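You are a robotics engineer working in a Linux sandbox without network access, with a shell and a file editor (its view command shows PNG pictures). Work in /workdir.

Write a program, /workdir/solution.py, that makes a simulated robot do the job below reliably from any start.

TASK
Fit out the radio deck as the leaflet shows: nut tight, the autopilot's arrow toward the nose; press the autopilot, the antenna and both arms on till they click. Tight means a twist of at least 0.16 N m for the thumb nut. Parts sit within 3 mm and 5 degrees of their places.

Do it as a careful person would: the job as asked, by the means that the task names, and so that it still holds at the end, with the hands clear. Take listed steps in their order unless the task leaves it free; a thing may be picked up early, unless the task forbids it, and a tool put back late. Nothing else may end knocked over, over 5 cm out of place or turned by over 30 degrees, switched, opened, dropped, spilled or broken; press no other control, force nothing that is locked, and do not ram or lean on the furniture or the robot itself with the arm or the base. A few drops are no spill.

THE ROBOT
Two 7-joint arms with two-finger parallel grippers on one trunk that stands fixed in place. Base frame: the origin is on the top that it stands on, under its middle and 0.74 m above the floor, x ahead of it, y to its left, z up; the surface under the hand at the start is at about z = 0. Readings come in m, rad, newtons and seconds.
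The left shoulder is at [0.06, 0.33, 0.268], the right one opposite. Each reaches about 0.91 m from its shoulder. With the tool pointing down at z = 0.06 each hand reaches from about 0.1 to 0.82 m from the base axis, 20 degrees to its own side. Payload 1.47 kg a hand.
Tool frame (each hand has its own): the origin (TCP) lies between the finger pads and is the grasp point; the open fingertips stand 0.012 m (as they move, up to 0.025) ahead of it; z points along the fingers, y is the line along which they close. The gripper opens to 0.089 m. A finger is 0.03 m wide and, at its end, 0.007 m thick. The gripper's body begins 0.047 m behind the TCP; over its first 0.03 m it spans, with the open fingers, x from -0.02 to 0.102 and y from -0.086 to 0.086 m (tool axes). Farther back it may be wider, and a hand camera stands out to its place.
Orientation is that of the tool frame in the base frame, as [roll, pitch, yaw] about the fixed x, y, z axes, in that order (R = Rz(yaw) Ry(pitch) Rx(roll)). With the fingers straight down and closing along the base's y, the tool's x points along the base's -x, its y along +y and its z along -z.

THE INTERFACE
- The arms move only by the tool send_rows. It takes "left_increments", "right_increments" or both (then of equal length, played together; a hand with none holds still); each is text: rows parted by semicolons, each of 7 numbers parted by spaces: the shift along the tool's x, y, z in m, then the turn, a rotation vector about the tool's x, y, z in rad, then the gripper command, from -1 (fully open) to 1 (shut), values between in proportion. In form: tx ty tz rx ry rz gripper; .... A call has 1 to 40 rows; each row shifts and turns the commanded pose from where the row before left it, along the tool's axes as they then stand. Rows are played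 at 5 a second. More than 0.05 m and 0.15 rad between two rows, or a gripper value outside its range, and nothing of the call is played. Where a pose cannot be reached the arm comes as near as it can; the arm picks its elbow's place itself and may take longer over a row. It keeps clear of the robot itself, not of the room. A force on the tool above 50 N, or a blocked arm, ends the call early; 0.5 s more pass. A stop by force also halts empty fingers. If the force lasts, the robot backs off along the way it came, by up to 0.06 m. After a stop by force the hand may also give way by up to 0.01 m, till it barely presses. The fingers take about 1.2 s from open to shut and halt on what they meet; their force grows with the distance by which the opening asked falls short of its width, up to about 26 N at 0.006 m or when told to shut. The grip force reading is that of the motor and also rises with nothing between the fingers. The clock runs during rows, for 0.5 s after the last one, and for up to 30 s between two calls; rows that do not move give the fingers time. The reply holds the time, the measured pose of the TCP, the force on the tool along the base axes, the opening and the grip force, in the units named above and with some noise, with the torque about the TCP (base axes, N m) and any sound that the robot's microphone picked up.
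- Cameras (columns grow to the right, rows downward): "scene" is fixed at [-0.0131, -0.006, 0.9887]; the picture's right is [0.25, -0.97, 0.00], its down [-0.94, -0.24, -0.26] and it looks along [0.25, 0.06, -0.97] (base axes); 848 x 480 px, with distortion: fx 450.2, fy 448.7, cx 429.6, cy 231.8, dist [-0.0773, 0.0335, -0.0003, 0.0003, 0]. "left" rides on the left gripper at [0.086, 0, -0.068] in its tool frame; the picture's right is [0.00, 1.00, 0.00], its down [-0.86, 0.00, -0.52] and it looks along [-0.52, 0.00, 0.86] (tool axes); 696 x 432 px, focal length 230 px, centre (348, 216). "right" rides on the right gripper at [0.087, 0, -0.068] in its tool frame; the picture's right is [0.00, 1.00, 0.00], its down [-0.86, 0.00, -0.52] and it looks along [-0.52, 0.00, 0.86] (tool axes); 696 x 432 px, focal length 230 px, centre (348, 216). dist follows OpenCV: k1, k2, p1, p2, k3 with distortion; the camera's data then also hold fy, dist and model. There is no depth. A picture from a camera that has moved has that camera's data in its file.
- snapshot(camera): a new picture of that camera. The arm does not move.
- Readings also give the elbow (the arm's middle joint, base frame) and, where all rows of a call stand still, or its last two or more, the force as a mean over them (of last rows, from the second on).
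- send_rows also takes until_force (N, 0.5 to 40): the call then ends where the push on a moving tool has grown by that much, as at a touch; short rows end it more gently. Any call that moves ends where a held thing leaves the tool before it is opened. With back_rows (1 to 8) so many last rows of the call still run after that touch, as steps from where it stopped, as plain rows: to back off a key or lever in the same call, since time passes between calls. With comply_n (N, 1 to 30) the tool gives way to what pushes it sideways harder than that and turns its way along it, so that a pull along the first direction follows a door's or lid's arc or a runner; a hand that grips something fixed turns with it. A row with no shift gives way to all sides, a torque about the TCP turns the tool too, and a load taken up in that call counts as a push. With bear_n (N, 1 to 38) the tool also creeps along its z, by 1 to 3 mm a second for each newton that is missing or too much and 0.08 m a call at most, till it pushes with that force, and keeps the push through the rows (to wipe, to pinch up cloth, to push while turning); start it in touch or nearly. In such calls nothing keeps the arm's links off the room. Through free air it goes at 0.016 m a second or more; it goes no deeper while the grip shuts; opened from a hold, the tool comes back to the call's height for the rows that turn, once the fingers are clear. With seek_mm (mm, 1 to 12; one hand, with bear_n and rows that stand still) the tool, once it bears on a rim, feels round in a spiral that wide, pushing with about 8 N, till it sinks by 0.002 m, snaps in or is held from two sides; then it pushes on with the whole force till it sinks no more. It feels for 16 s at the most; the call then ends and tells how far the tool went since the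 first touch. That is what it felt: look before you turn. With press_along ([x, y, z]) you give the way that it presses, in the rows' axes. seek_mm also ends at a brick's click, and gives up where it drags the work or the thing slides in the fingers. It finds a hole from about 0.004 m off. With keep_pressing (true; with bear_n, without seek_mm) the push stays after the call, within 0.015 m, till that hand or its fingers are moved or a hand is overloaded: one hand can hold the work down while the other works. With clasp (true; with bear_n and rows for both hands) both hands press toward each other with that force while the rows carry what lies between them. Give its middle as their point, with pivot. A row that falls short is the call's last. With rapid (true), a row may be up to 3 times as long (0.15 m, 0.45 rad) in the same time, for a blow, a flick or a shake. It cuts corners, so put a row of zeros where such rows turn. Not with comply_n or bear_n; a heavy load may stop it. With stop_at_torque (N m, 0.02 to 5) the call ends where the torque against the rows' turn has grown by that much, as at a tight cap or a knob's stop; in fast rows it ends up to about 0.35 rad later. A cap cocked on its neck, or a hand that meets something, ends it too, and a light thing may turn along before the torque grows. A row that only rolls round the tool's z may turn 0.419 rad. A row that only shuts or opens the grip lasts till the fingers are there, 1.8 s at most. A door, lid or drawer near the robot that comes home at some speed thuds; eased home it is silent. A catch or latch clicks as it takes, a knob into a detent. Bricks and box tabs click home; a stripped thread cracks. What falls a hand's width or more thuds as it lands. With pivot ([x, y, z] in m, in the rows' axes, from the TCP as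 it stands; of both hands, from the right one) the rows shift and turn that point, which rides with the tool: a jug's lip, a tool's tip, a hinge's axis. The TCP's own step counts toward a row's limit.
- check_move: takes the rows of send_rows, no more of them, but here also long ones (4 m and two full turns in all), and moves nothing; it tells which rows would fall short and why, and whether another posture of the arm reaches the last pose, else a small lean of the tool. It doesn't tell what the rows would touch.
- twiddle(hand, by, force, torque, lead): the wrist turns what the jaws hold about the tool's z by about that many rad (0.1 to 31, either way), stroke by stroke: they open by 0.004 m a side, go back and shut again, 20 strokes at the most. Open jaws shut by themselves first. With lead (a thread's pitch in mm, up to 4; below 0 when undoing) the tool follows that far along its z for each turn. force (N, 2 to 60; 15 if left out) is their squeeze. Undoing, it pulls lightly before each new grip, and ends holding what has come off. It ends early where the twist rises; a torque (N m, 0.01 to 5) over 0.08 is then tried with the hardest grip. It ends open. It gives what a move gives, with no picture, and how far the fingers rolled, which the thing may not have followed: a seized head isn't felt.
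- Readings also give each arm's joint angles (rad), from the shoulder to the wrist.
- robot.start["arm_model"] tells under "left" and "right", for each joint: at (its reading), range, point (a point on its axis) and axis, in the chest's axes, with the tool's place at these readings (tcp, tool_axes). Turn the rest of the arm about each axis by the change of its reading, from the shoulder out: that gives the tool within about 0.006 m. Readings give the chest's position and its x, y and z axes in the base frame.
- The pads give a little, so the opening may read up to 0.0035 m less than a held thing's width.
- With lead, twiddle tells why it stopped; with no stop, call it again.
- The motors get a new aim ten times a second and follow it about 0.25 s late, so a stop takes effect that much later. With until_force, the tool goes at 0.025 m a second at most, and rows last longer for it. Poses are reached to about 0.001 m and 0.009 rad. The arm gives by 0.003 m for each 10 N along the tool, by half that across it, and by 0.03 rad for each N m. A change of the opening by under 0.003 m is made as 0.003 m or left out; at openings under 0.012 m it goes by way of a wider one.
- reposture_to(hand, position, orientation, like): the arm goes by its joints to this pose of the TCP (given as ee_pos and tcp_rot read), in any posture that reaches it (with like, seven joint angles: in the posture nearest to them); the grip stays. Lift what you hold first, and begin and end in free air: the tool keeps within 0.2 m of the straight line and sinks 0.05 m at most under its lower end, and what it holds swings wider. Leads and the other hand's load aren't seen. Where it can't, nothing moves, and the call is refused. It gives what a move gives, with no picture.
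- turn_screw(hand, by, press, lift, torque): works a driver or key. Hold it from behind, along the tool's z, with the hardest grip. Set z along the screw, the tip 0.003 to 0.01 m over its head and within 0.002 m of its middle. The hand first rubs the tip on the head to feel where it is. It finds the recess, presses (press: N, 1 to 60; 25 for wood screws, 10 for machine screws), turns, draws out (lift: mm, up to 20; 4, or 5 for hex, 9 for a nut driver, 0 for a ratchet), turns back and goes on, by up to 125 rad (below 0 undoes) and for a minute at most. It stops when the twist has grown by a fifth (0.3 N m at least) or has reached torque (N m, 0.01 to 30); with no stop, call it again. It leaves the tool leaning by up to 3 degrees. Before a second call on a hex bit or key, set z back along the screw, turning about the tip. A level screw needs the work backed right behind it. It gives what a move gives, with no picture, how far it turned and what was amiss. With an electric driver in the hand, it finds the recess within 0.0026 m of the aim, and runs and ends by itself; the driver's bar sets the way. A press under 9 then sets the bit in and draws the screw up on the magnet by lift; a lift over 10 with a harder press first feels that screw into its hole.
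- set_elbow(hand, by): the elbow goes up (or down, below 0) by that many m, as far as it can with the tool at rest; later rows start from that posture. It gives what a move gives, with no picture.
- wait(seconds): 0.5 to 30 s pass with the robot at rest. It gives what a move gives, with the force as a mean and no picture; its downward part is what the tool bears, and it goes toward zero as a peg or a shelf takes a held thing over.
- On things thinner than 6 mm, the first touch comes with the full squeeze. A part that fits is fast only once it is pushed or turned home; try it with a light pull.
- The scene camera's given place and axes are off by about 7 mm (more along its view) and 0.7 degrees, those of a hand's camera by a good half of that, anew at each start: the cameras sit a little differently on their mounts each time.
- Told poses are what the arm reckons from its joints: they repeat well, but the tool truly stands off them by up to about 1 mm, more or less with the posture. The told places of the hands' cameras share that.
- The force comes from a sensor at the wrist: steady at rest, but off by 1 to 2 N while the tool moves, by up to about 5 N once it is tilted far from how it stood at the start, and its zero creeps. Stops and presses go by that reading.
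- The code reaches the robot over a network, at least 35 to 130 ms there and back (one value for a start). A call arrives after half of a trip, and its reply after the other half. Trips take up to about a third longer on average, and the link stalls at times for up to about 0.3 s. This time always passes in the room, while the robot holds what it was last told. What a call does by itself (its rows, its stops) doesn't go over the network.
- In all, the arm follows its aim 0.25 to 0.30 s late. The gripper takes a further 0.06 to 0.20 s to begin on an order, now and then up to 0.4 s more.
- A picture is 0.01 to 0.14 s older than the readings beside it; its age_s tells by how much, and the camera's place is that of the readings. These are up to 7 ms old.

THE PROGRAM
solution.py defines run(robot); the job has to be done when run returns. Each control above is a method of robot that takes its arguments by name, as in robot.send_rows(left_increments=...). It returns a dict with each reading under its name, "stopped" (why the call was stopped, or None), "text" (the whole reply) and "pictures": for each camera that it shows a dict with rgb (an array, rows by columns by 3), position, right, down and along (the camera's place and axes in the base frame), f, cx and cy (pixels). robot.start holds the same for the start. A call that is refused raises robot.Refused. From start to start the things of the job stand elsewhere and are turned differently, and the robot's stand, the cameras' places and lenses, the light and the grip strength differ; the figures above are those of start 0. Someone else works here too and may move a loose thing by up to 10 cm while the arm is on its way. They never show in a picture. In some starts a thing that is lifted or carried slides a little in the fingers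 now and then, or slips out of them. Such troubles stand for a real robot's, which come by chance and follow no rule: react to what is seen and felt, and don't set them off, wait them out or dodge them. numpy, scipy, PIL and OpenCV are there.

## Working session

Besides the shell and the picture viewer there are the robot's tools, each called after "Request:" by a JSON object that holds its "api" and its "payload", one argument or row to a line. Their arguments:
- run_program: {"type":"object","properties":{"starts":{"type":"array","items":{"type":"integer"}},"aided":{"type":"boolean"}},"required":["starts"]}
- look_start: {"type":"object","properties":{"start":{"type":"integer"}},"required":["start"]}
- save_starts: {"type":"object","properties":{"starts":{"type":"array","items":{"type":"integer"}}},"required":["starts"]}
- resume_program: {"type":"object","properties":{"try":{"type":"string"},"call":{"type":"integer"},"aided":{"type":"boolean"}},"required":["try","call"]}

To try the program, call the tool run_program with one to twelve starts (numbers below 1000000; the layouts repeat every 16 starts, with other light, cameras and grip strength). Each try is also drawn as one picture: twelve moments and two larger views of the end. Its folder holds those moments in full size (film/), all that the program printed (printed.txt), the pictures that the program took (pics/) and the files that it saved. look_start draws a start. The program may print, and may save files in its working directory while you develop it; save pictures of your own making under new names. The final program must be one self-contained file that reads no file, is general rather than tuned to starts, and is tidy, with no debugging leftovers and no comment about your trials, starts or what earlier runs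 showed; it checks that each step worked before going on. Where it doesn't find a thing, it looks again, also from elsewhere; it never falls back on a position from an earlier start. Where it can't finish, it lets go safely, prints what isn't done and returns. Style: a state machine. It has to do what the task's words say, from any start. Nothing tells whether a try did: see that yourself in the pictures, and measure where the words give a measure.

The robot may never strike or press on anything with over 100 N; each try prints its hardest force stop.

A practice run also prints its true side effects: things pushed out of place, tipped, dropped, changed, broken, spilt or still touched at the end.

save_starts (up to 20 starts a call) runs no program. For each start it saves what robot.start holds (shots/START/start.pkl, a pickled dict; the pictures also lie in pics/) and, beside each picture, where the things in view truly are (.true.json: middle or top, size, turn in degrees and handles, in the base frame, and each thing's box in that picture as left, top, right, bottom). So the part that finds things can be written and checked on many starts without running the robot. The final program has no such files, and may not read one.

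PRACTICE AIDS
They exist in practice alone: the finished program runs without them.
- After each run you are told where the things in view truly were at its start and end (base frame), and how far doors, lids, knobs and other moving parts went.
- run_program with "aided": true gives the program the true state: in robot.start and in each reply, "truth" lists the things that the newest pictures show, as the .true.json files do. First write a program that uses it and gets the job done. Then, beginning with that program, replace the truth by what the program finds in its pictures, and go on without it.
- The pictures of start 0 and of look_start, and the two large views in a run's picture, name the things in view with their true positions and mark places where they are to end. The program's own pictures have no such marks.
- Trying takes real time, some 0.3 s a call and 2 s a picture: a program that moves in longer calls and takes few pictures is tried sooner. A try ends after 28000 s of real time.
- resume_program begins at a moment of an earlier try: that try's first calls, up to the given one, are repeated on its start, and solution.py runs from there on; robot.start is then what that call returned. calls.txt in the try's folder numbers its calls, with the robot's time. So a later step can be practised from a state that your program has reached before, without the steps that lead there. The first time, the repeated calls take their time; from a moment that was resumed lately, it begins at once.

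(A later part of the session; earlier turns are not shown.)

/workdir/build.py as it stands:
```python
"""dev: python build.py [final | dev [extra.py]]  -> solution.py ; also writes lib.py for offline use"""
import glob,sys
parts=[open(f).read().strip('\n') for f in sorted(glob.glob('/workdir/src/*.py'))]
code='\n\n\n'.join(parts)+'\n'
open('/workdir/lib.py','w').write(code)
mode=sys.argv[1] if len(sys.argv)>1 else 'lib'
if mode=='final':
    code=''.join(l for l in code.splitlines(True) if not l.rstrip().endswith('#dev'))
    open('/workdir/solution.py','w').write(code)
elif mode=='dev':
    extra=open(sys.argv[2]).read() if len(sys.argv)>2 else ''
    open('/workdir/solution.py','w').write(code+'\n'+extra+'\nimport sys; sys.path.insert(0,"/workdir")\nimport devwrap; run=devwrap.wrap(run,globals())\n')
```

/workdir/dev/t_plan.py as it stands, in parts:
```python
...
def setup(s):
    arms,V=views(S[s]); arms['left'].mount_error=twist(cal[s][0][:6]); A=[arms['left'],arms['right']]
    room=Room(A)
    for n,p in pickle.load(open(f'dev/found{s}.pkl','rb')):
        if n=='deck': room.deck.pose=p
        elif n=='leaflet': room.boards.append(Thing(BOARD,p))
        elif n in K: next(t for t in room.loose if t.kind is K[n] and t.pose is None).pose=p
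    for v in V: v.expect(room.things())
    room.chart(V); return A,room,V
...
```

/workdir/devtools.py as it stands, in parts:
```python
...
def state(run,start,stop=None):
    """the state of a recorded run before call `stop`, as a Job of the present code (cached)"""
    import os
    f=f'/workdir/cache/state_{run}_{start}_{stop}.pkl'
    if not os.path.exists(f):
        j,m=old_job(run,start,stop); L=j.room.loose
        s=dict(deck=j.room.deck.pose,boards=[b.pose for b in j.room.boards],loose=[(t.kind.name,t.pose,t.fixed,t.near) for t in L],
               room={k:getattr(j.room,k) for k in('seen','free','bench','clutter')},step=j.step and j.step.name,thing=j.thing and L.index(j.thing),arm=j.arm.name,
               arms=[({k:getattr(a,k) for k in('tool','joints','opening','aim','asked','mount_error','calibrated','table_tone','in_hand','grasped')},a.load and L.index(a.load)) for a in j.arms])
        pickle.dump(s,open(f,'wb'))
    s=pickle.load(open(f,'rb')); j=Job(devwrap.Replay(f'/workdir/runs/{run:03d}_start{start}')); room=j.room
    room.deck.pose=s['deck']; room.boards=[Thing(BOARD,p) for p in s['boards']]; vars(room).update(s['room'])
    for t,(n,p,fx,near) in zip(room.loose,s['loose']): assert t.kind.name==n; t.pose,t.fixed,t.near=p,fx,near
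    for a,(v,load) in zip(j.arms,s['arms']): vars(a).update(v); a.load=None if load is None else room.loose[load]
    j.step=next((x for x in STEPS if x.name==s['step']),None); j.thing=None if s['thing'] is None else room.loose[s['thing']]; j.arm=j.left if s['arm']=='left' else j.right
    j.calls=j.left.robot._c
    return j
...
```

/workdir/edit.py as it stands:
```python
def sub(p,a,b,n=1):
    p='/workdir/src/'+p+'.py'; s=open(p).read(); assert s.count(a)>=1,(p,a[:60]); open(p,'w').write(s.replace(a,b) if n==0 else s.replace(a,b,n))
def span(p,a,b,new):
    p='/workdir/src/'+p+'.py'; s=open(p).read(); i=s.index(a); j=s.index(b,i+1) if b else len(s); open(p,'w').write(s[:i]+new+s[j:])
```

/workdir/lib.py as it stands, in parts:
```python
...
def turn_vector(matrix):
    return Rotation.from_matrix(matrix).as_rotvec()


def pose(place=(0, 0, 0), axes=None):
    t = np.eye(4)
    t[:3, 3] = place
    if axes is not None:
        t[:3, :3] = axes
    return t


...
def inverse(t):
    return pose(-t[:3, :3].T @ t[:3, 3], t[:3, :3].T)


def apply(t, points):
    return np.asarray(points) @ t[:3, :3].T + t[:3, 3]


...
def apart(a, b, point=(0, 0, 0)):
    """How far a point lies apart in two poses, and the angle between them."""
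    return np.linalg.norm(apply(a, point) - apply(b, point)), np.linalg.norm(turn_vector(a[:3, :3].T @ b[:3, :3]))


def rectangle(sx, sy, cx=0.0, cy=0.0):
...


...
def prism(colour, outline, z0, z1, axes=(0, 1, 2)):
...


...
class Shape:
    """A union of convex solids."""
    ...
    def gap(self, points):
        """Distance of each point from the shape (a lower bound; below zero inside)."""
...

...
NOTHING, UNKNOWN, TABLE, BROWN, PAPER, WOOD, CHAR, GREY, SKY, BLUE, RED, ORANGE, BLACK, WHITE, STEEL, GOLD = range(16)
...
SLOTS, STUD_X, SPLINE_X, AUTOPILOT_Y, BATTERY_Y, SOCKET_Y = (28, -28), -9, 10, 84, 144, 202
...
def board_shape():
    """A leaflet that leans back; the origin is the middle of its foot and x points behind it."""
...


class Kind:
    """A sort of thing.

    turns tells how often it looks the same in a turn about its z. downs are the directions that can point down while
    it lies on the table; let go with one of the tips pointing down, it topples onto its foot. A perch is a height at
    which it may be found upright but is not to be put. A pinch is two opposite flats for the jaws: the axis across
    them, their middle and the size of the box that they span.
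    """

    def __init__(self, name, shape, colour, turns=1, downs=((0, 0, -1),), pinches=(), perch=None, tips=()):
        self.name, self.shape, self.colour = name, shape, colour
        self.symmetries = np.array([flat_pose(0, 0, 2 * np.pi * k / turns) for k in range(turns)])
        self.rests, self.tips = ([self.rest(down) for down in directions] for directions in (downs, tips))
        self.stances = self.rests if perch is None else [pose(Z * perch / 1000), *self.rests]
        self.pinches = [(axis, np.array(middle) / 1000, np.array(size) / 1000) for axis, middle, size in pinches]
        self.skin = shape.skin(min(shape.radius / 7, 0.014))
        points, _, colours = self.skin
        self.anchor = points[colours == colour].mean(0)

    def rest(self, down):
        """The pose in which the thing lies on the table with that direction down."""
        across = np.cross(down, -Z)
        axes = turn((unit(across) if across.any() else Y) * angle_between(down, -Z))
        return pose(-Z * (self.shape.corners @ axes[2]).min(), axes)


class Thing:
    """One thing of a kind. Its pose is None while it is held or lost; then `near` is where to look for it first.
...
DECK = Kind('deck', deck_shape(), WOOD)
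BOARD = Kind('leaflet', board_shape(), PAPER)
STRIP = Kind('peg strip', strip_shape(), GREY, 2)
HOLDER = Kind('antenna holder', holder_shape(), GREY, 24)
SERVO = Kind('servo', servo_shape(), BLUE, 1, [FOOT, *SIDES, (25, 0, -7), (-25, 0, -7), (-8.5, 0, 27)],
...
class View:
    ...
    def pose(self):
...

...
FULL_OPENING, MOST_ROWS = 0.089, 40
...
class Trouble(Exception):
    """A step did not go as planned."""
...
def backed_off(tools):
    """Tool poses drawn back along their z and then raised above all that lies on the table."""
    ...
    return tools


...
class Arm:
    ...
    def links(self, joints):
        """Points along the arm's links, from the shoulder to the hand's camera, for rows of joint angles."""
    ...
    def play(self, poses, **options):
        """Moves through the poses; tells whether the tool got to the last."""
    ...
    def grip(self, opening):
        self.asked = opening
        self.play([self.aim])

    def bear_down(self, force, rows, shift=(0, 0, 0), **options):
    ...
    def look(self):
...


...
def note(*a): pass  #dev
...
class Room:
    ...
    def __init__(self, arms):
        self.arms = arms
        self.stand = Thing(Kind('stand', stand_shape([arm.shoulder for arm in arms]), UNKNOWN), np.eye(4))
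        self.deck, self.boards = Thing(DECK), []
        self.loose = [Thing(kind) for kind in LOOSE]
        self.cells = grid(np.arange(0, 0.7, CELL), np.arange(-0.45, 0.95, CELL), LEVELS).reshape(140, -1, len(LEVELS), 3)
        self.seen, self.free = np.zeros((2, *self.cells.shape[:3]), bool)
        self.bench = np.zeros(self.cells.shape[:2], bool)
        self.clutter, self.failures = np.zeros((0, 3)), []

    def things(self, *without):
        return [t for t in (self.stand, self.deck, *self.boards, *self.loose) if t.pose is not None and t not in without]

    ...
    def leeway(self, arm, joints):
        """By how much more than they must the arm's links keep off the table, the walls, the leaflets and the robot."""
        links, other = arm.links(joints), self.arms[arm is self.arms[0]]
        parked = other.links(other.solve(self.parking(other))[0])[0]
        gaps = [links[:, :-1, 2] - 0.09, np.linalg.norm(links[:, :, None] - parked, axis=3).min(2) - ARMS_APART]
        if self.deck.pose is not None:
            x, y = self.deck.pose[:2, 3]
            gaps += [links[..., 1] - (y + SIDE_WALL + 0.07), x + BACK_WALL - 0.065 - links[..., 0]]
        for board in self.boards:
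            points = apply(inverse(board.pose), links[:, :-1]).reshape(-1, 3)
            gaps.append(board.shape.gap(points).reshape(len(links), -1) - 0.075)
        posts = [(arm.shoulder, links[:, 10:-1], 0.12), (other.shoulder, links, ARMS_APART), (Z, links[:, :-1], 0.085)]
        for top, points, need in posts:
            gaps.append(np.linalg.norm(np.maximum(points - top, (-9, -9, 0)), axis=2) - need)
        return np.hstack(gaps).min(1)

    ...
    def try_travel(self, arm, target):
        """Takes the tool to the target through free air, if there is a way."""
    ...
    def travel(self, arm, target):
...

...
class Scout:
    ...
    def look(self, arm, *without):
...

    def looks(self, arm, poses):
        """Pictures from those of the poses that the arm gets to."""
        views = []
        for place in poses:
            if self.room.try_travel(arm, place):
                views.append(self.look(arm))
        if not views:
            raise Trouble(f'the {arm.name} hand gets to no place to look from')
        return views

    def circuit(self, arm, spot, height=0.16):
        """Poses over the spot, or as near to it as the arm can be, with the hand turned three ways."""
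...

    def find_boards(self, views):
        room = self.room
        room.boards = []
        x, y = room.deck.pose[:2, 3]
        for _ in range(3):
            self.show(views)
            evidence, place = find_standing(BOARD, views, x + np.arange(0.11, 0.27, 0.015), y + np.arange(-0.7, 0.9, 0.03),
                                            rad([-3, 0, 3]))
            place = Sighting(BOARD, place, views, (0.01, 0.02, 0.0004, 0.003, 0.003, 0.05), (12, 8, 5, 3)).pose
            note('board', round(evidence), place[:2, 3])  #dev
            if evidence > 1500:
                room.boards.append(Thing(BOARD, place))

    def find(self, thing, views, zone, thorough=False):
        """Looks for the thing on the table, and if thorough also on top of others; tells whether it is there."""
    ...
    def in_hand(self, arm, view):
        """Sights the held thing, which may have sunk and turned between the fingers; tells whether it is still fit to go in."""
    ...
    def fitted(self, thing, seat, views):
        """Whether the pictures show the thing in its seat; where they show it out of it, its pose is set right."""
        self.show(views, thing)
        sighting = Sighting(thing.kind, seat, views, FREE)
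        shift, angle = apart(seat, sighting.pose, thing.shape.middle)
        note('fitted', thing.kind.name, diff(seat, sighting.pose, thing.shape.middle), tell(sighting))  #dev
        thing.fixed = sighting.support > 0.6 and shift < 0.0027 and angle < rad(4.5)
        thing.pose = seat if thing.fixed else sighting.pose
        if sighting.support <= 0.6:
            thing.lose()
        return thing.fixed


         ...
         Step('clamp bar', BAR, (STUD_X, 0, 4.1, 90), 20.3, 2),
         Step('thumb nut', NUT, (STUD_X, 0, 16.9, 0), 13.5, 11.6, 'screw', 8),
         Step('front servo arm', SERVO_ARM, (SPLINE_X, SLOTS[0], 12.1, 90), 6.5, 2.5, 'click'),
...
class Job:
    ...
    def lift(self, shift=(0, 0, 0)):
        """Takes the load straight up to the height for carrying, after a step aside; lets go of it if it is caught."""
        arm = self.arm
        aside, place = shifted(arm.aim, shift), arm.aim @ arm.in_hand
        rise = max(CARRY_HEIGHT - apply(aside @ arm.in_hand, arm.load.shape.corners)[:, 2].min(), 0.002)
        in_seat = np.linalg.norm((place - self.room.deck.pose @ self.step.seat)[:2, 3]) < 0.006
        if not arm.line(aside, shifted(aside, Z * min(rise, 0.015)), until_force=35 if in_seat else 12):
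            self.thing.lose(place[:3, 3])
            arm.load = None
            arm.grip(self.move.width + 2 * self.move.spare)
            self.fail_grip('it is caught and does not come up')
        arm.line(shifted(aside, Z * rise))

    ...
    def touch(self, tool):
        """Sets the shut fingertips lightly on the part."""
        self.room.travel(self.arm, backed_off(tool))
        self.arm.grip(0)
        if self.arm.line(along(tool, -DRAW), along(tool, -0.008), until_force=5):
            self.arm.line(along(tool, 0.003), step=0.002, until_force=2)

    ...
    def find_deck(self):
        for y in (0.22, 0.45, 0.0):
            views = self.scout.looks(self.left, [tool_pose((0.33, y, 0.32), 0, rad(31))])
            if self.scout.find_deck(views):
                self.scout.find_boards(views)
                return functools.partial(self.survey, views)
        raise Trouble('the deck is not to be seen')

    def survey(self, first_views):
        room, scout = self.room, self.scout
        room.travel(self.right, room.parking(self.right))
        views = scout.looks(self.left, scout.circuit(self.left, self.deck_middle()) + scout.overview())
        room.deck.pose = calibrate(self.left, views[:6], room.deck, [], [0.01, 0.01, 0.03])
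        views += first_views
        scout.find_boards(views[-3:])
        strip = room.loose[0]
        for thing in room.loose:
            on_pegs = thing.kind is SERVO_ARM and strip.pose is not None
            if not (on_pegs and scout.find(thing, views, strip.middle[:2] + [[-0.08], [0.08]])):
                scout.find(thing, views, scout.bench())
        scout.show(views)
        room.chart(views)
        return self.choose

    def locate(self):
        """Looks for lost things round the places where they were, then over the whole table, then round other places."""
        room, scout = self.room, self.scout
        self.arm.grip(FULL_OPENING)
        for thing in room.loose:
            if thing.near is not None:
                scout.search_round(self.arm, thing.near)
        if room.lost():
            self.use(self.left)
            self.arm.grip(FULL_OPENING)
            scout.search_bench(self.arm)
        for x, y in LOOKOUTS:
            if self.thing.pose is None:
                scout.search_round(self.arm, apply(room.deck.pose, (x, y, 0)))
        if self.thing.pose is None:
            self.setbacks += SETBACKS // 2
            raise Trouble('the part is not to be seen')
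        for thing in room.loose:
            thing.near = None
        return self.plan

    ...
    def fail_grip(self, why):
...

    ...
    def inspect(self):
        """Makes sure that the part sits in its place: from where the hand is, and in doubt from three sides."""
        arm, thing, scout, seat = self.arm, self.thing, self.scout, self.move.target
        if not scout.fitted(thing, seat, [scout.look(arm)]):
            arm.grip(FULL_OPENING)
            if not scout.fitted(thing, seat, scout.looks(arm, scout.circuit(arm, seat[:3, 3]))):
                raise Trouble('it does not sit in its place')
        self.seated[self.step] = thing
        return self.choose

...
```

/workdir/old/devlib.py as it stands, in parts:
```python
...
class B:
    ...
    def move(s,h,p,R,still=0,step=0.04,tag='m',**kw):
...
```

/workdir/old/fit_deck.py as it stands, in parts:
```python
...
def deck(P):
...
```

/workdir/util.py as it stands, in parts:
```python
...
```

```bash
cd /workdir && cat > /tmp/e.py <<'EOF'
from edit import *
# test rail
sub('c_things','''class Kind:
    """A sort of thing.''','''def rail_shape():
    """The test rail beside the deck, in the deck's frame: its foot, its modules and their aerials."""
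    return Shape([prism(UNKNOWN, rectangle(32, 24, 100, -260), 0, 4), prism(UNKNOWN, rectangle(60, 470, 102, -505), 0, 76),
                  prism(UNKNOWN, rectangle(24, 440, 118, -510), 76, 112)])


class Kind:
    """A sort of thing.''')
sub('c_things',"BOARD = Kind('leaflet', board_shape(), PAPER)\n","BOARD = Kind('leaflet', board_shape(), PAPER)\nRAIL = Kind('test rail', rail_shape(), UNKNOWN)\n")
sub('h_room',"self.deck, self.boards = Thing(DECK), []","self.deck, self.fixtures = Thing(DECK), []")
sub('h_room',"*self.boards, *self.loose","*self.fixtures, *self.loose")
sub('h_room','''        for board in self.boards:
            points = apply(inverse(board.pose), links[:, :-1]).reshape(-1, 3)
            gaps.append(board.shape.gap(points).reshape(len(links), -1) - 0.075)
''','''        for fixture in self.fixtures:
            points = apply(inverse(fixture.pose), links[:, :-1]).reshape(-1, 3)
            gaps.append(fixture.shape.gap(points).reshape(len(links), -1) - (0.075 if fixture.kind is BOARD else 0.045))
''')
sub('h_room',"the walls, the leaflets and the robot","the walls, the fixtures and the robot")
sub('j_eyes','''    def find_boards(self, views):
        room = self.room
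        room.boards = []
''','''    def find_fixtures(self, views):
        room = self.room
        room.fixtures = [Thing(RAIL, room.deck.pose)]
''')
sub('j_eyes',"room.boards.append","room.fixtures.append")
sub('k_job',"self.scout.find_boards(views)","self.scout.find_fixtures(views)")
sub('k_job',"scout.find_boards(views[-3:])","scout.find_fixtures(views[-3:])")
# jaws open only where there is room
sub('f_arm','''        self.asked = opening
        self.play([self.aim])
''','''        if opening != self.asked:
            self.asked = opening
            self.play([self.aim])
''')
sub('j_eyes','''            if self.room.try_travel(arm, place):
                views.append''','''            if self.room.try_travel(arm, place):
                arm.grip(FULL_OPENING)
                views.append''')
sub('k_job','''        self.arm.grip(FULL_OPENING)
        for thing in room.loose:
''','''        for thing in room.loose:
''')
sub('k_job','''            self.arm.grip(FULL_OPENING)
            scout.search_bench''','''            scout.search_bench''')
sub('k_job','''        if not scout.fitted(thing, seat, [scout.look(arm)]):
            arm.grip(FULL_OPENING)
            if not scout.fitted(thing, seat, scout.looks(arm, scout.circuit(arm, seat[:3, 3]))):
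                raise Trouble('it does not sit in its place')
''','''        if not (scout.fitted(thing, seat, [scout.look(arm)])
                or scout.fitted(thing, seat, scout.looks(arm, scout.circuit(arm, seat[:3, 3])))):
            raise Trouble('it does not sit in its place')
''')
sub('k_job','''        self.arm.grip(FULL_OPENING)
        views = self.scout.looks''','''        views = self.scout.looks''')
sub('k_job','''        self.room.travel(self.arm, backed_off(tool))
        self.arm.grip(0)
''','''        self.arm.grip(0)
        self.room.travel(self.arm, backed_off(tool))
''')
sub('k_job','''        arm = self.arm
        planned = move.source
        if not room.try_travel(arm, backed_off(move.tool)):
            self.fail_grip('the hand does not get over it')
        arm.grip(move.width + 2 * move.spare)
''','''        arm, planned, opening = self.arm, move.source, move.width + 2 * move.spare
        arm.grip(min(opening, arm.asked))
        if not room.try_travel(arm, backed_off(move.tool)):
            self.fail_grip('the hand does not get over it')
        arm.grip(opening)
''')
# set_down replans when the part has turned
sub('k_job','''        arm = self.arm
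        self.scout.in_hand(arm, self.scout.look(arm))
''','''        arm = self.arm
        self.attempts += 1
        if self.attempts < 3 and not self.scout.in_hand(arm, self.scout.look(arm)):
            return self.put_aside
''')
# fitted: tilt is told less well than yaw; round things have no yaw
sub('j_eyes','''        shift, angle = apart(seat, sighting.pose, thing.shape.middle)
        note('fitted\'''','''        shift = apart(seat, sighting.pose, thing.shape.middle)[0]
        weights = 0.6, 0.6, len(thing.kind.symmetries) <= 2  # a tilt is told less well than a turn, which round things lack
        angle = np.linalg.norm(turn_vector(sighting.pose[:3, :3] @ seat[:3, :3].T) * weights)
        note('fitted\'''')
sub('k_job',"(STUD_X, 0, 16.9, 0), 13.5, 11.6,","(STUD_X, 0, 16.1, 0), 14.3, 12.4,")
EOF
./py /tmp/e.py && sed -i "s/boards=\[b.pose for b in j.room.boards\]/boards=[b.pose for b in getattr(j.room,'boards',None) or j.room.fixtures[1:]]/; s/room.boards=\[Thing(BOARD,p) for p in s\['boards'\]\]/room.fixtures=[Thing(RAIL,s['deck'])]+[Thing(BOARD,p) for p in s['boards']]/" devtools.py && ./py build.py dev && cat dev/t_plan.py; grep -n "boards" dev/*.py mkpre src/*.py | head
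```

```text
from devtools import *
import traceback
cal=pickle.load(open('dev/cal.pkl','rb')); S=surveys()
K={k.name:k for k in LOOSE+[DECK,BOARD]}
def setup(s):
    arms,V=views(S[s]); arms['left'].mount_error=twist(cal[s][0][:6]); A=[arms['left'],arms['right']]
    room=Room(A)
    for n,p in pickle.load(open(f'dev/found{s}.pkl','rb')):
        if n=='deck': room.deck.pose=p
        elif n=='leaflet': room.boards.append(Thing(BOARD,p))
        elif n in K: next(t for t in room.loose if t.kind is K[n] and t.pose is None).pose=p
    for v in V: v.expect(room.things())
    room.chart(V); return A,room,V
def desc(m):
    t=m.source@m.grip; g=m.target@m.grip
    return f"{m.arm.name[0]} c{m.cost:.1f} w{m.width*1000:.0f} tilt{np.degrees(np.arccos(-t[2,2].clip(-1,1))):.0f}>{np.degrees(np.arccos(-g[2,2].clip(-1,1))):.0f} tip{(apply(m.grip,(0,0,fingertip(m.width)))*1000).round()} sp{m.spare*1000:.1f}/{m.release*1000:.1f}"+(f" out{(m.way_out*1000).round()}" if m.way_out.any() else '')+('' if m.final else f" via {m.target[:2,3].round(2)} up{m.target[2,2]:.1f}")
if __name__=='__main__':
  for s in map(int,sys.argv[1].split(',')):
    A,room,V=setup(s); print('START',s,len(room.clutter))
    for st in STEPS:
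        th=next(t for t in room.loose if t.kind is st.kind and not t.fixed); seat=room.deck.pose@st.seat; out=[]; t0=time.time()
        try:
            for k in range(4):
                m=Planner(room,A,th,st).next_move(); out.append(desc(m)); th.pose=m.target
                if m.final: break
        except Trouble as e: out.append('TROUBLE '+str(e))
        th.pose=seat; th.fixed=True
        if len(sys.argv)>2 or len(out)>1 or 'TROUBLE' in out[0] or 'out' in out[0] or m.cost>4.5: print(f'  {st.name[:14]:14s} {time.time()-t0:.1f}s',' | '.join(out))
dev/t_plan.py:10:        elif n=='leaflet': room.boards.append(Thing(BOARD,p))
```

```bash
cd /workdir && sed -i "s/if n=='deck': room.deck.pose=p/if n=='deck': room.deck.pose=p; room.fixtures.append(Thing(RAIL,p))/; s/room.boards.append/room.fixtures.append/" dev/t_plan.py && (./py dev/t_plan.py 0,1,2,3,4,5 > /tmp/p5.txt 2>&1 & ./py dev/t_plan.py 6,7,8,9,11,13 > /tmp/p6.txt 2>&1; wait); cat /tmp/p3.txt /tmp/p4.txt | sed 's/ [0-9.]*s / /' | sort -s -k1,1 >/dev/null; diff <(cat /tmp/p3.txt /tmp/p4.txt | sed 's/ [0-9.]*s / /') <(cat /tmp/p5.txt /tmp/p6.txt | sed 's/ [0-9.]*s / /') | cut -c1-260
```

```text
1c1
< START 0 14825
---
> START 0 13633
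3c3
< START 1 8674
---
> START 1 6266
7c7
< START 2 12874
---
> START 2 11845
10c10
< START 3 14838
---
> START 3 13848
12c12
< START 4 13783
---
> START 4 12859
15c15
< START 5 16022
---
> START 5 15057
18c18
< START 6 14734
---
> START 6 13453
22c22
< START 7 13220
---
> START 7 12025
25c25
< START 8 11973
---
> START 8 10723
28c28
< START 9 12611
---
> START 9 10917
32c32
< START 11 9196
---
> START 11 6898
36c36
< START 13 8280
---
> START 13 5420
42c42
<   antenna        l c9.2 w42 tilt0>20 tip[ 3.  0. 47.] sp6.0/6.0 via [0.44 0.12] up0.3 | l c2.8 w42 tilt25>45 tip[ 4.  0. 46.] sp6.0/3.0
---
>   antenna        l c9.2 w42 tilt0>20 tip[ 3.  0. 47.] sp6.0/6.0 via [0.17 0.64] up0.3 | l c2.8 w42 tilt25>45 tip[ 4.  0. 46.] sp6.0/3.0
```

```bash
cd /workdir && for s in "24 27" "25 29"; do echo "=== $s"; W=150 ./lg $s "STEP front servo arm" 260 | awk '/STEP battery/{exit} /STEP|^move|TROUBLE|loose|unfit|fitted|in hand|height|STOP|stopped.*[0-9] N/' | cut -c1-150; done
```

```text
=== 24 27
==== STEP front servo arm
move left 3.5 final tip [ 0.  -9.8  2.3] z [ 0.      0.2588 -0.9659] 0.036 0.006 0.003 [0. 0. 0.]
  loose [-0.3  0.  -0.7] [-0.   0.5  0. ] sup 0.88 agr 0.20 px 1194 share 1.00 sd [1.2 0.3 1.1] sd turn 1.2 
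in hand [-0.3  0.  -0.7] [-0.  0.  0.] sup 0.81
  loose [ 0.1 -0.  -0.1] [-0.   0.1  0.2] sup 0.81 agr 0.15 px 1203 share 1.00 sd [1.2 0.3 1.1] sd turn 1.1 
in hand [-0. -0. -0.] [-0.   0.   0.1] sup 0.82
height [ 0.1 -0.3  4.6]
slide height [ 0.6 -0.1  1.7]
press height [0.5 0.  1.7]
press height [ 1.1  0.  -5.2]
fitted servo arm [ 0.2 -0.   0.6] [-0.2  0.6  0.2] sup 1.00 agr 0.30 px 694 share 1.00 sd [1.5 0.3 1.2]
==== STEP rear servo arm
move left 3.1 final tip [ 0.  -9.8  2.3] z [ 0.      0.2588 -0.9659] 0.036 0.006 0.003 [0. 0. 0.]
moved peg strip [1.8 3.5 0.2] [ 0.1 -0.   0. ] sup 1.00 agr 0.57 px 4380 share 0.84 sd [0.1 0.5 0.3]
move left 3.2 final tip [ 0.  -9.8  2.3] z [ 0.      0.2588 -0.9659] 0.036 0.006 0.003 [0. 0. 0.]
  loose [ 0.5  0.  -0.4] [ 0.   1.1 -0.1] sup 1.00 agr 0.20 px 1183 share 1.00 sd [1.2 0.3 1.1] sd turn 1.4 
in hand [0. 0. 0.] [ 0.   0.  -0.1] sup 0.96
  loose [ 0.  -0.  -0.1] [ 0.  -0.  -0.2] sup 0.89 agr 0.15 px 1182 share 1.00 sd [1.3 0.3 1.2] sd turn 1.2 
in hand [-0.  -0.  -0.1] [ 0.  -0.  -0.1] sup 0.91
height [ 0.1 -0.2  5.6]
slide height [-1.2 -0.1  0.2]
press height [-1.2 -0.1  0.3]
press height [-0.9 -0.3 -6. ]
fitted servo arm [ 0.1 -0.   0.8] [-0.5  0.6  0.7] sup 1.00 agr 0.29 px 707 share 1.00 sd [1.4 0.2 1.1]
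=== 25 29
==== STEP front servo arm
move left 5.4 final tip [ 0.  -8.5  0.8] z [ 0.     0.5   -0.866] 0.036 0.006 0.003 [0. 0. 0.]
moved peg strip [ 3.1 -2.1 -0.1] [-0.  0. -0.] sup 1.00 agr 0.55 px 2868 share 0.81 sd [0.4 0.6 0.3]
move left 5.1 final tip [ 0.  -8.  -0.1] z [ 0.     0.5   -0.866] 0.036 0.006 0.003 [0. 0. 0.]
  loose [2.4 0.  3.5] [-0.   0.2  0.2] sup 0.87 agr -0.17 px 998 share 1.00 sd [1.5 1.  1.4] sd turn 3.0 first 0.45
  loose [-0.4  0.1 -0.5] [-0.  -2.1 -0. ] sup 0.54 agr -0.19 px 1037 share 1.00 sd [1.5 0.9 1.3] sd turn 1.3 
height [ 0.7 -0.4  4.3]
slide height [ 1.3 -0.5  0.7]
press height [ 1.4 -0.3  0.6]
press height [ 1.8 -0.5 -4.9]
fitted servo arm [ 0.5 -0.3  1. ] [ 0.2  1.9 -0.8] sup 1.00 agr 0.21 px 626 share 1.00 sd [1.8 0.3 0.9]
==== STEP rear servo arm
move left 8.8 [0.28 0.15 0.  ] tip [2.9 0.  6. ] z [ 0.2588  0.     -0.9659] 0.012 0.006 0.006 [0. 0. 0.]
move left 5.4 final tip [ 0.  -8.5  0.8] z [ 0.     0.5   -0.866] 0.036 0.006 0.003 [0. 0. 0.]
  loose [0. 0. 0.] [ 0.1 -0.3 -0.6] sup 0.50 agr -0.25 px 992 share 1.00 sd [1.5 1.  1.3] sd turn 2.2 
in hand [0.  0.1 0. ] [ 0.  -0.  -0.6] sup 0.50
  loose [-4.9 -0.  -3.3] [ -0.  -29.8  -0.3] sup 0.77 agr -0.03 px 1334 share 1.00 sd [1.5 0.9 1.3] sd turn 3.1 first 0.55
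in hand [-2.5 -0.1 -5.7] [ -0.  -29.8  -0.3] sup 0.77
unfit
  loose [2.2 0.3 5.3] [ 0.  33.7 -0.1] sup 0.91 agr 0.35 px 895 share 1.00 sd [1.4 0.4 1.3] sd turn 1.4 first 0.42
in hand [2.7 0.3 4.8] [ 0.  33.7 -0.1] sup 0.91
set down height 26.3
TROUBLE something is in the way where it was to be put down
  loose [ 0.2 -0.2  0.3] [-0.1 -5.1  0.4] sup 0.81 agr -0.07 px 1014 share 1.00 sd [1.5 0.4 1.3] sd turn 1.3 
in hand [ 0.2 -0.2  0.3] [-0.1 -5.1  0.4] sup 0.81
set down height 21.7
move left 1.3 final tip [-3.   0.   6.2] z [ 0.  0. -1.] 0.012 0.006 0.003 [0. 0. 0.]
  loose [-0.2  0.5  0.3] [0.1 1.  0. ] sup 0.91 agr -0.06 px 987 share 0.99 sd [1.2 0.2 1.3] sd turn 1.1 
in hand [-0.   0.5 -0.1] [ 0.  0. -0.] sup 0.86
  loose [ 0.1 -0.  -0. ] [-0.   0.5  0.2] sup 0.93 agr 0.12 px 1006 share 0.99 sd [1.2 0.2 1.2] sd turn 1.1 
in hand [ 0.  -0.1  0.1] [0.  0.  0.2] sup 0.89
height [ 0.3 -0.1  4.9]
slide height [0.2 0.4 0.8]
press height [0.3 0.7 0.8]
press height [-0.1  0.7 -0.8]
fitted servo arm [ 0.6 -1.3  1.9] [ 4.4 -1.1  0.7] sup 0.98 agr 0.54 px 698 share 1.00 sd [0.2 1.4 2. ]
fitted servo arm [0.4 0.3 1.4] [-0.2  0.2  1.4] sup 0.94 agr 0.51 px 1551 share 1.00 sd [0.2 0.2 0.4]
```

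```bash
cd /workdir && cat mkpre; cat dev/x_resume.py; cat build.py
```

```text
#!/usr/bin/env python3
# mkpre RUN START CALL [state [one]] : /tmp/pre.py (if not empty) runs first
import json,sys,os
a=sys.argv; src=open('/tmp/pre.py').read()
pre=('globals().update(j=j,robot=robot)\ndef _f():\n'+''.join('    '+l+'\n' for l in src.splitlines())+'_f()\n') if src.strip() else ''
json.dump(dict(run=int(a[1]),start=int(a[2]),call=int(a[3]),pre=pre,state=a[4] if len(a)>4 else None,one=len(a)>5),open('/workdir/dev/resume.json','w'))
os.system('cd /workdir; ./py build.py dev dev/x_resume.py')
import sys; sys.path.insert(0,'/workdir')
def run(robot):
    import devtools,lib,json
    cfg=json.load(open('/workdir/dev/resume.json'))
    lib.note=note
    j=devtools.state(cfg['run'],cfg['start'],cfg['call']+1)
    for a in j.arms: a.robot=robot
    for t in j.room.loose: t.sure=t.pose is not None
    for st,t in zip(lib.STEPS,[None]*9):
        if st is j.step: break
        j.seated[st]=min((t for t in j.room.loose if t.fixed),key=lambda t:lib.apart(t.pose,j.room.deck.pose@st.seat)[0])
    exec(cfg.get('pre',''),vars(lib),dict(j=j,robot=robot))
    if cfg.get('state'):
        j.clear_view=getattr(j,cfg['state'])
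        if cfg.get('one'): j.choose=lambda:None
        j.run()
"""dev: python build.py [final | dev [extra.py]]  -> solution.py ; also writes lib.py for offline use"""
import glob,sys
parts=[open(f).read().strip('\n') for f in sorted(glob.glob('/workdir/src/*.py'))]
code='\n\n\n'.join(parts)+'\n'
open('/workdir/lib.py','w').write(code)
mode=sys.argv[1] if len(sys.argv)>1 else 'lib'
if mode=='final':
    code=''.join(l for l in code.splitlines(True) if not l.rstrip().endswith('#dev'))
    open('/workdir/solution.py','w').write(code)
elif mode=='dev':
    extra=open(sys.argv[2]).read() if len(sys.argv)>2 else ''
    open('/workdir/solution.py','w').write(code+'\n'+extra+'\nimport sys; sys.path.insert(0,"/workdir")\nimport devwrap; run=devwrap.wrap(run,globals())\n')
```

```bash
cd /workdir && cat > /tmp/pre.py <<'EOF'
r=robot.send_rows(left_increments='0 0 0 0 0 0 1')
print('grip',r['left_opening'],r['left_torque'],r['left_joint angles'][6])
for k in range(14):
    r=robot.send_rows(left_increments='0 0 0 0 0 0.012 1;0 0 0 0 0 0 1;0 0 0 0 0 0 1')
    print('on',round(r['left_tcp_rot'][2],3),r['left_torque'][2])
    if abs(r['left_torque'][2])>0.27: break
EOF
./mkpre 25 37 160
```

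```text
(no output)
```

Request:
{"api": "resume_program", "payload": {
  "try": "025_start37",
  "call": 160
}}

```text
start 37: the program ran to its end; ended at 483 s after 15 calls; force stops 0; side effects: deck nut is still touched; picture: runs/026_start37/film.png
truly, at the start (base frame, m): tail servo middle [0.243, 0.211, 0.022], turned -56.0 degrees; tail servo middle [0.431, 0.205, 0.022], turned -1.0 degrees; clamp bar middle [0.088, 0.066, 0.007], turned 65.0 degrees; battery pack middle [0.173, 0.251, 0.01], turned -27.0 degrees; servo arm middle [0.221, 0.127, 0.019], turned -94.0 degrees; servo arm middle [0.213, 0.019, 0.019], turned -94.0 degrees; thumb nut middle [0.082, 0.096, 0.011], turned -121.0 degrees; autopilot middle [0.446, 0.468, 0.009], turned -28.0 degrees; satellite antenna middle [0.479, 0.139, 0.014], turned -47.0 degrees; radio deck leaflet middle [0.606, 0.157, 0.133], turned -89.0 degrees; receiver box middle [0.387, 0.56, 0.009], turned 0.0 degrees; antenna holder middle [0.452, 0.385, 0.01], turned -90.0 degrees; blue mailer right lid wing middle [0.392, 0.67, 0.002], turned to 0.0 degrees (shut 90.0, open 0.0); blue mailer right back ear middle [0.304, 0.66, 0.002], turned to 0.0 degrees (shut 90.0, open 0.0); blue mailer right inner wall middle [0.217, 0.581, 0.002], turned to 0.0 degrees (shut 90.0, open 0.0); blue mailer right wall top middle [0.217, 0.615, 0.002], turned to 0.0 degrees (shut 90.0, open 0.0)
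truly, at the end (base frame, m): tail servo middle [0.362, 0.118, 0.03], turned 0.0 degrees; tail servo middle [0.362, 0.062, 0.03], turned 0.0 degrees; clamp bar middle [0.354, 0.09, 0.044], turned 88.0 degrees; battery pack middle [0.173, 0.251, 0.01], turned -27.0 degrees; servo arm middle [0.221, 0.127, 0.019], turned -94.0 degrees; servo arm middle [0.213, 0.019, 0.019], turned -94.0 degrees; thumb nut middle [0.353, 0.09, 0.061], turned -167.0 degrees; autopilot middle [0.446, 0.468, 0.009], turned -28.0 degrees; satellite antenna middle [0.479, 0.139, 0.014], turned -47.0 degrees; peg strip middle [0.217, 0.073, 0.01], turned -94.0 degrees; radio deck leaflet middle [0.606, 0.157, 0.133], turned -89.0 degrees; antenna holder middle [0.452, 0.385, 0.01], turned -90.0 degrees; yellow lead plug middle [0.369, -0.222, 0.005], turned -90.0 degrees; yellow signal lead middle [0.275, -0.246, 0.003]; yellow lead plug middle [0.369, -0.27, 0.005], turned -90.0 degrees; blue lead plug middle [0.369, -0.386, 0.005], turned -90.0 degrees
truly, parts that move: blue mailer right lid wing turns from 90 (shut) to 0 (open) degrees: 0 at the start, 0 to 0 on the way, 0 at the end; blue mailer right back ear turns from 90 (shut) to 0 (open) degrees: 0 at the start, 0 to 0 on the way, 0 at the end; blue mailer right inner wall turns from 90 (shut) to 0 (open) degrees: 0 at the start, 0 to 0 on the way, 0 at the end; blue mailer right wall top turns from 90 (shut) to 0 (open) degrees: 0 at the start, 0 to 0 on the way, 0 at the end
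grip 0.0244 [0.0, -0.02, -0.03] -0.258
on -0.951 0.13
on -0.96 0.14
on -0.976 0.11
on -0.984 0.12
on -1.0 0.15
on -1.005 0.05
on -1.021 0.16
on -1.035 0.11
on -1.044 0.19
on -1.058 0.14
on -1.066 0.09
on -1.08 0.17
on -1.096 0.15
on -1.101 0.09
```

```bash
cd /workdir && cat > /tmp/pre.py <<'EOF'
def tq(n=6):
    return np.array([robot.wait(seconds=0.5)['left_torque'][2] for _ in range(n)])
def nut():
    r=robot.snapshot(camera='left')
    t=r['truth']; t=t['things'] if isinstance(t,dict) else t
    return [x for x in t if 'nut' in x['name']]
print('free',tq(),nut())
r=robot.send_rows(left_increments='0 0 0 0 0 0 1')
print('grip',r['left_opening'],tq().mean().round(3))
for k in range(16):
    r=robot.send_rows(left_increments='0 0 0 0 0 0.1 1;0 0 0 0 0 0 1')
    t=tq(3)
    print('on',round(r['left_tcp_rot'][2],3),r['left_torque'][2],t,[x['yaw'] for x in nut()] if k%2 else '',r.get('heard'))
    if t.mean()>0.6: break
EOF
./mkpre 25 37 160
```

```text
(no output)
```

Request:
{"api": "resume_program", "payload": {
  "try": "025_start37",
  "call": 160,
  "aided": true
}}

```text
start 37: the program ran to its end; ended at 522 s after 86 calls; force stops 0; side effects: deck nut is still touched; picture: runs/027_start37/film.png
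truly, at the start (base frame, m): tail servo middle [0.243, 0.211, 0.022], turned -56.0 degrees; tail servo middle [0.431, 0.205, 0.022], turned -1.0 degrees; clamp bar middle [0.088, 0.066, 0.007], turned 65.0 degrees; battery pack middle [0.173, 0.251, 0.01], turned -27.0 degrees; servo arm middle [0.221, 0.127, 0.019], turned -94.0 degrees; servo arm middle [0.213, 0.019, 0.019], turned -94.0 degrees; thumb nut middle [0.082, 0.096, 0.011], turned -121.0 degrees; autopilot middle [0.446, 0.468, 0.009], turned -28.0 degrees; satellite antenna middle [0.479, 0.139, 0.014], turned -47.0 degrees; radio deck leaflet middle [0.606, 0.157, 0.133], turned -89.0 degrees; receiver box middle [0.387, 0.56, 0.009], turned 0.0 degrees; antenna holder middle [0.452, 0.385, 0.01], turned -90.0 degrees; blue mailer right lid wing middle [0.392, 0.67, 0.002], turned to 0.0 degrees (shut 90.0, open 0.0); blue mailer right back ear middle [0.304, 0.66, 0.002], turned to 0.0 degrees (shut 90.0, open 0.0); blue mailer right inner wall middle [0.217, 0.581, 0.002], turned to 0.0 degrees (shut 90.0, open 0.0); blue mailer right wall top middle [0.217, 0.615, 0.002], turned to 0.0 degrees (shut 90.0, open 0.0)
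truly, at the end (base frame, m): tail servo middle [0.362, 0.118, 0.03], turned 0.0 degrees; tail servo middle [0.362, 0.062, 0.03], turned 0.0 degrees; clamp bar middle [0.354, 0.09, 0.044], turned 87.0 degrees; battery pack middle [0.173, 0.251, 0.01], turned -27.0 degrees; servo arm middle [0.221, 0.127, 0.019], turned -94.0 degrees; servo arm middle [0.213, 0.019, 0.019], turned -94.0 degrees; thumb nut middle [0.353, 0.09, 0.061], turned 173.0 degrees; autopilot middle [0.446, 0.468, 0.009], turned -28.0 degrees; satellite antenna middle [0.479, 0.139, 0.014], turned -47.0 degrees; peg strip middle [0.217, 0.073, 0.01], turned -94.0 degrees; radio deck leaflet middle [0.606, 0.157, 0.133], turned -89.0 degrees; antenna holder middle [0.452, 0.385, 0.01], turned -90.0 degrees; yellow lead plug middle [0.369, -0.222, 0.005], turned -90.0 degrees; yellow signal lead middle [0.275, -0.246, 0.003]; yellow lead plug middle [0.369, -0.27, 0.005], turned -90.0 degrees; blue lead plug middle [0.369, -0.386, 0.005], turned -90.0 degrees
truly, parts that move: blue mailer right lid wing turns from 90 (shut) to 0 (open) degrees: 0 at the start, 0 to 0 on the way, 0 at the end; blue mailer right back ear turns from 90 (shut) to 0 (open) degrees: 0 at the start, 0 to 0 on the way, 0 at the end; blue mailer right inner wall turns from 90 (shut) to 0 (open) degrees: 0 at the start, 0 to 0 on the way, 0 at the end; blue mailer right wall top turns from 90 (shut) to 0 (open) degrees: 0 at the start, 0 to 0 on the way, 0 at the end
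free [0. 0. 0. 0. 0. 0.] [{'name': 'thumb nut', 'centre': [0.353, 0.09, 0.061], 'size': [0.025, 0.025, 0.02], 'yaw': -159.0, 'tilt': 0, 'foot_top_z': [0.051, 0.071]}]
grip 0.0244 0.005
on -1.038 0.17 [0.06 0.06 0.04]  None
on -1.136 0.23 [0.1  0.09 0.1 ] [-169.0] None
on -1.232 0.17 [0.23 0.16 0.08]  None
on -1.33 0.31 [0.23 0.15 0.1 ] [-178.0] None
on -1.431 0.31 [0.23 0.1  0.1 ]  None
on -1.534 0.22 [0.22 0.17 0.06] [176.0] None
on -1.637 0.17 [0.16 0.03 0.  ]  None
on -1.735 0.16 [ 0.05 -0.01  0.05] [175.0] None
on -1.84 0.09 [ 0.    0.   -0.09]  None
on -1.934 0.27 [0.15 0.13 0.11] [175.0] None
on -2.03 0.29 [0.17 0.15 0.14]  None
on -2.138 0.15 [0.16 0.09 0.1 ] [174.0] None
on -2.236 0.16 [ 0.03 -0.01  0.05]  None
on -2.339 0.14 [ 0.08  0.08 -0.01] [174.0] None
on -2.436 0.15 [0.14 0.09 0.01]  None
on -2.534 0.35 [0.07 0.16 0.04] [173.0] None
```

```bash
cd /workdir && cat > /tmp/pre.py <<'EOF'
def nut(r):
    t=r['truth']; t=t['things'] if isinstance(t,dict) else t
    return [x['yaw'] for x in t if 'nut' in x['name']]
print(nut(robot.snapshot(camera='left')))
r=robot.send_rows(left_increments='0 0 0 0 0 0 1')
out=[]
for sgn,n in ((-1,18),(1,26)):
    for k in range(n):
        r=robot.send_rows(left_increments=f'0 0 {sgn*0.000024} 0 0 {sgn*0.1} 1')
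        y=nut(robot.snapshot(camera='left')) if k%2 else ''
        out.append(f"{np.degrees(r['left_tcp_rot'][2]):.0f}:{r['left_torque'][2]}{y}")
    print(' '.join(out)); out=[]
EOF
./mkpre 25 37 160
```

```text
(no output)
```

Request:
{"api": "resume_program", "payload": {
  "try": "025_start37",
  "call": 160,
  "aided": true
}}

```text
start 37: the program ran to its end; ended at 478 s after 68 calls; force stops 0; side effects: deck nut is still touched; picture: runs/028_start37/film.png
truly, at the start (base frame, m): tail servo middle [0.243, 0.211, 0.022], turned -56.0 degrees; tail servo middle [0.431, 0.205, 0.022], turned -1.0 degrees; clamp bar middle [0.088, 0.066, 0.007], turned 65.0 degrees; battery pack middle [0.173, 0.251, 0.01], turned -27.0 degrees; servo arm middle [0.221, 0.127, 0.019], turned -94.0 degrees; servo arm middle [0.213, 0.019, 0.019], turned -94.0 degrees; thumb nut middle [0.082, 0.096, 0.011], turned -121.0 degrees; autopilot middle [0.446, 0.468, 0.009], turned -28.0 degrees; satellite antenna middle [0.479, 0.139, 0.014], turned -47.0 degrees; radio deck leaflet middle [0.606, 0.157, 0.133], turned -89.0 degrees; receiver box middle [0.387, 0.56, 0.009], turned 0.0 degrees; antenna holder middle [0.452, 0.385, 0.01], turned -90.0 degrees; blue mailer right lid wing middle [0.392, 0.67, 0.002], turned to 0.0 degrees (shut 90.0, open 0.0); blue mailer right back ear middle [0.304, 0.66, 0.002], turned to 0.0 degrees (shut 90.0, open 0.0); blue mailer right inner wall middle [0.217, 0.581, 0.002], turned to 0.0 degrees (shut 90.0, open 0.0); blue mailer right wall top middle [0.217, 0.615, 0.002], turned to 0.0 degrees (shut 90.0, open 0.0)
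truly, at the end (base frame, m): tail servo middle [0.362, 0.118, 0.03], turned 0.0 degrees; tail servo middle [0.362, 0.062, 0.03], turned 0.0 degrees; clamp bar middle [0.354, 0.09, 0.044], turned 88.0 degrees; battery pack middle [0.173, 0.251, 0.01], turned -27.0 degrees; servo arm middle [0.221, 0.127, 0.019], turned -94.0 degrees; servo arm middle [0.213, 0.019, 0.019], turned -94.0 degrees; thumb nut middle [0.353, 0.09, 0.061], turned 175.0 degrees; autopilot middle [0.446, 0.468, 0.009], turned -28.0 degrees; satellite antenna middle [0.479, 0.139, 0.014], turned -47.0 degrees; peg strip middle [0.217, 0.073, 0.01], turned -94.0 degrees; radio deck leaflet middle [0.606, 0.157, 0.133], turned -89.0 degrees; antenna holder middle [0.452, 0.385, 0.01], turned -90.0 degrees; yellow lead plug middle [0.369, -0.222, 0.005], turned -90.0 degrees; yellow signal lead middle [0.275, -0.246, 0.003]; yellow lead plug middle [0.369, -0.27, 0.005], turned -90.0 degrees; blue lead plug middle [0.369, -0.386, 0.005], turned -90.0 degrees
truly, parts that move: blue mailer right lid wing turns from 90 (shut) to 0 (open) degrees: 0 at the start, 0 to 0 on the way, 0 at the end; blue mailer right back ear turns from 90 (shut) to 0 (open) degrees: 0 at the start, 0 to 0 on the way, 0 at the end; blue mailer right inner wall turns from 90 (shut) to 0 (open) degrees: 0 at the start, 0 to 0 on the way, 0 at the end; blue mailer right wall top turns from 90 (shut) to 0 (open) degrees: 0 at the start, 0 to 0 on the way, 0 at the end
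[-159.0]
-48:-0.18 -43:-0.06[-148.0] -37:-0.09 -31:-0.06[-137.0] -26:-0.12 -20:-0.07[-126.0] -14:-0.07 -8:-0.03[-114.0] -2:-0.08 3:-0.03[-103.0] 9:-0.04 15:-0.02[-91.0] 21:-0.05 26:-0.02[-80.0] 32:-0.01 37:0.0[-68.0] 43:-0.02 49:0.0[-57.0]
44:0.02 38:0.04[-68.0] 32:0.04 26:0.03[-79.0] 21:0.05 15:0.02[-91.0] 9:0.02 3:0.05[-103.0] -2:0.05 -8:0.09[-114.0] -14:0.04 -19:0.1[-125.0] -25:0.1 -31:0.13[-136.0] -36:0.16 -42:0.14[-148.0] -48:0.14 -53:0.21[-159.0] -59:0.21 -65:0.3[-169.0] -71:0.3 -76:0.38[-178.0] -82:0.37 -88:0.24[175.0] -94:0.21 -100:0.15[175.0]
```

```bash
cd /workdir && cat > /tmp/pre.py <<'EOF'
def nut(r):
    t=r['truth']; t=t['things'] if isinstance(t,dict) else t
    return [x['yaw'] for x in t if 'nut' in x['name']]
print(nut(robot.snapshot(camera='left')))
for tq in (0.22,0.3,0.3,0.36,0.5):
    r=robot.twiddle(hand='left',by=0.6,force=15,torque=tq,lead=1.5)
    print(tq,nut(robot.snapshot(camera='left')),r['clock'],r['left_joint angles'][6],r['left_ee_pos'],r.get('heard'),r['text'][r['text'].find('fingers rolled'):][:200].replace('\n',' '),'|',r['stopped'])
EOF
./mkpre 25 37 160
```

```text
(no output)
```

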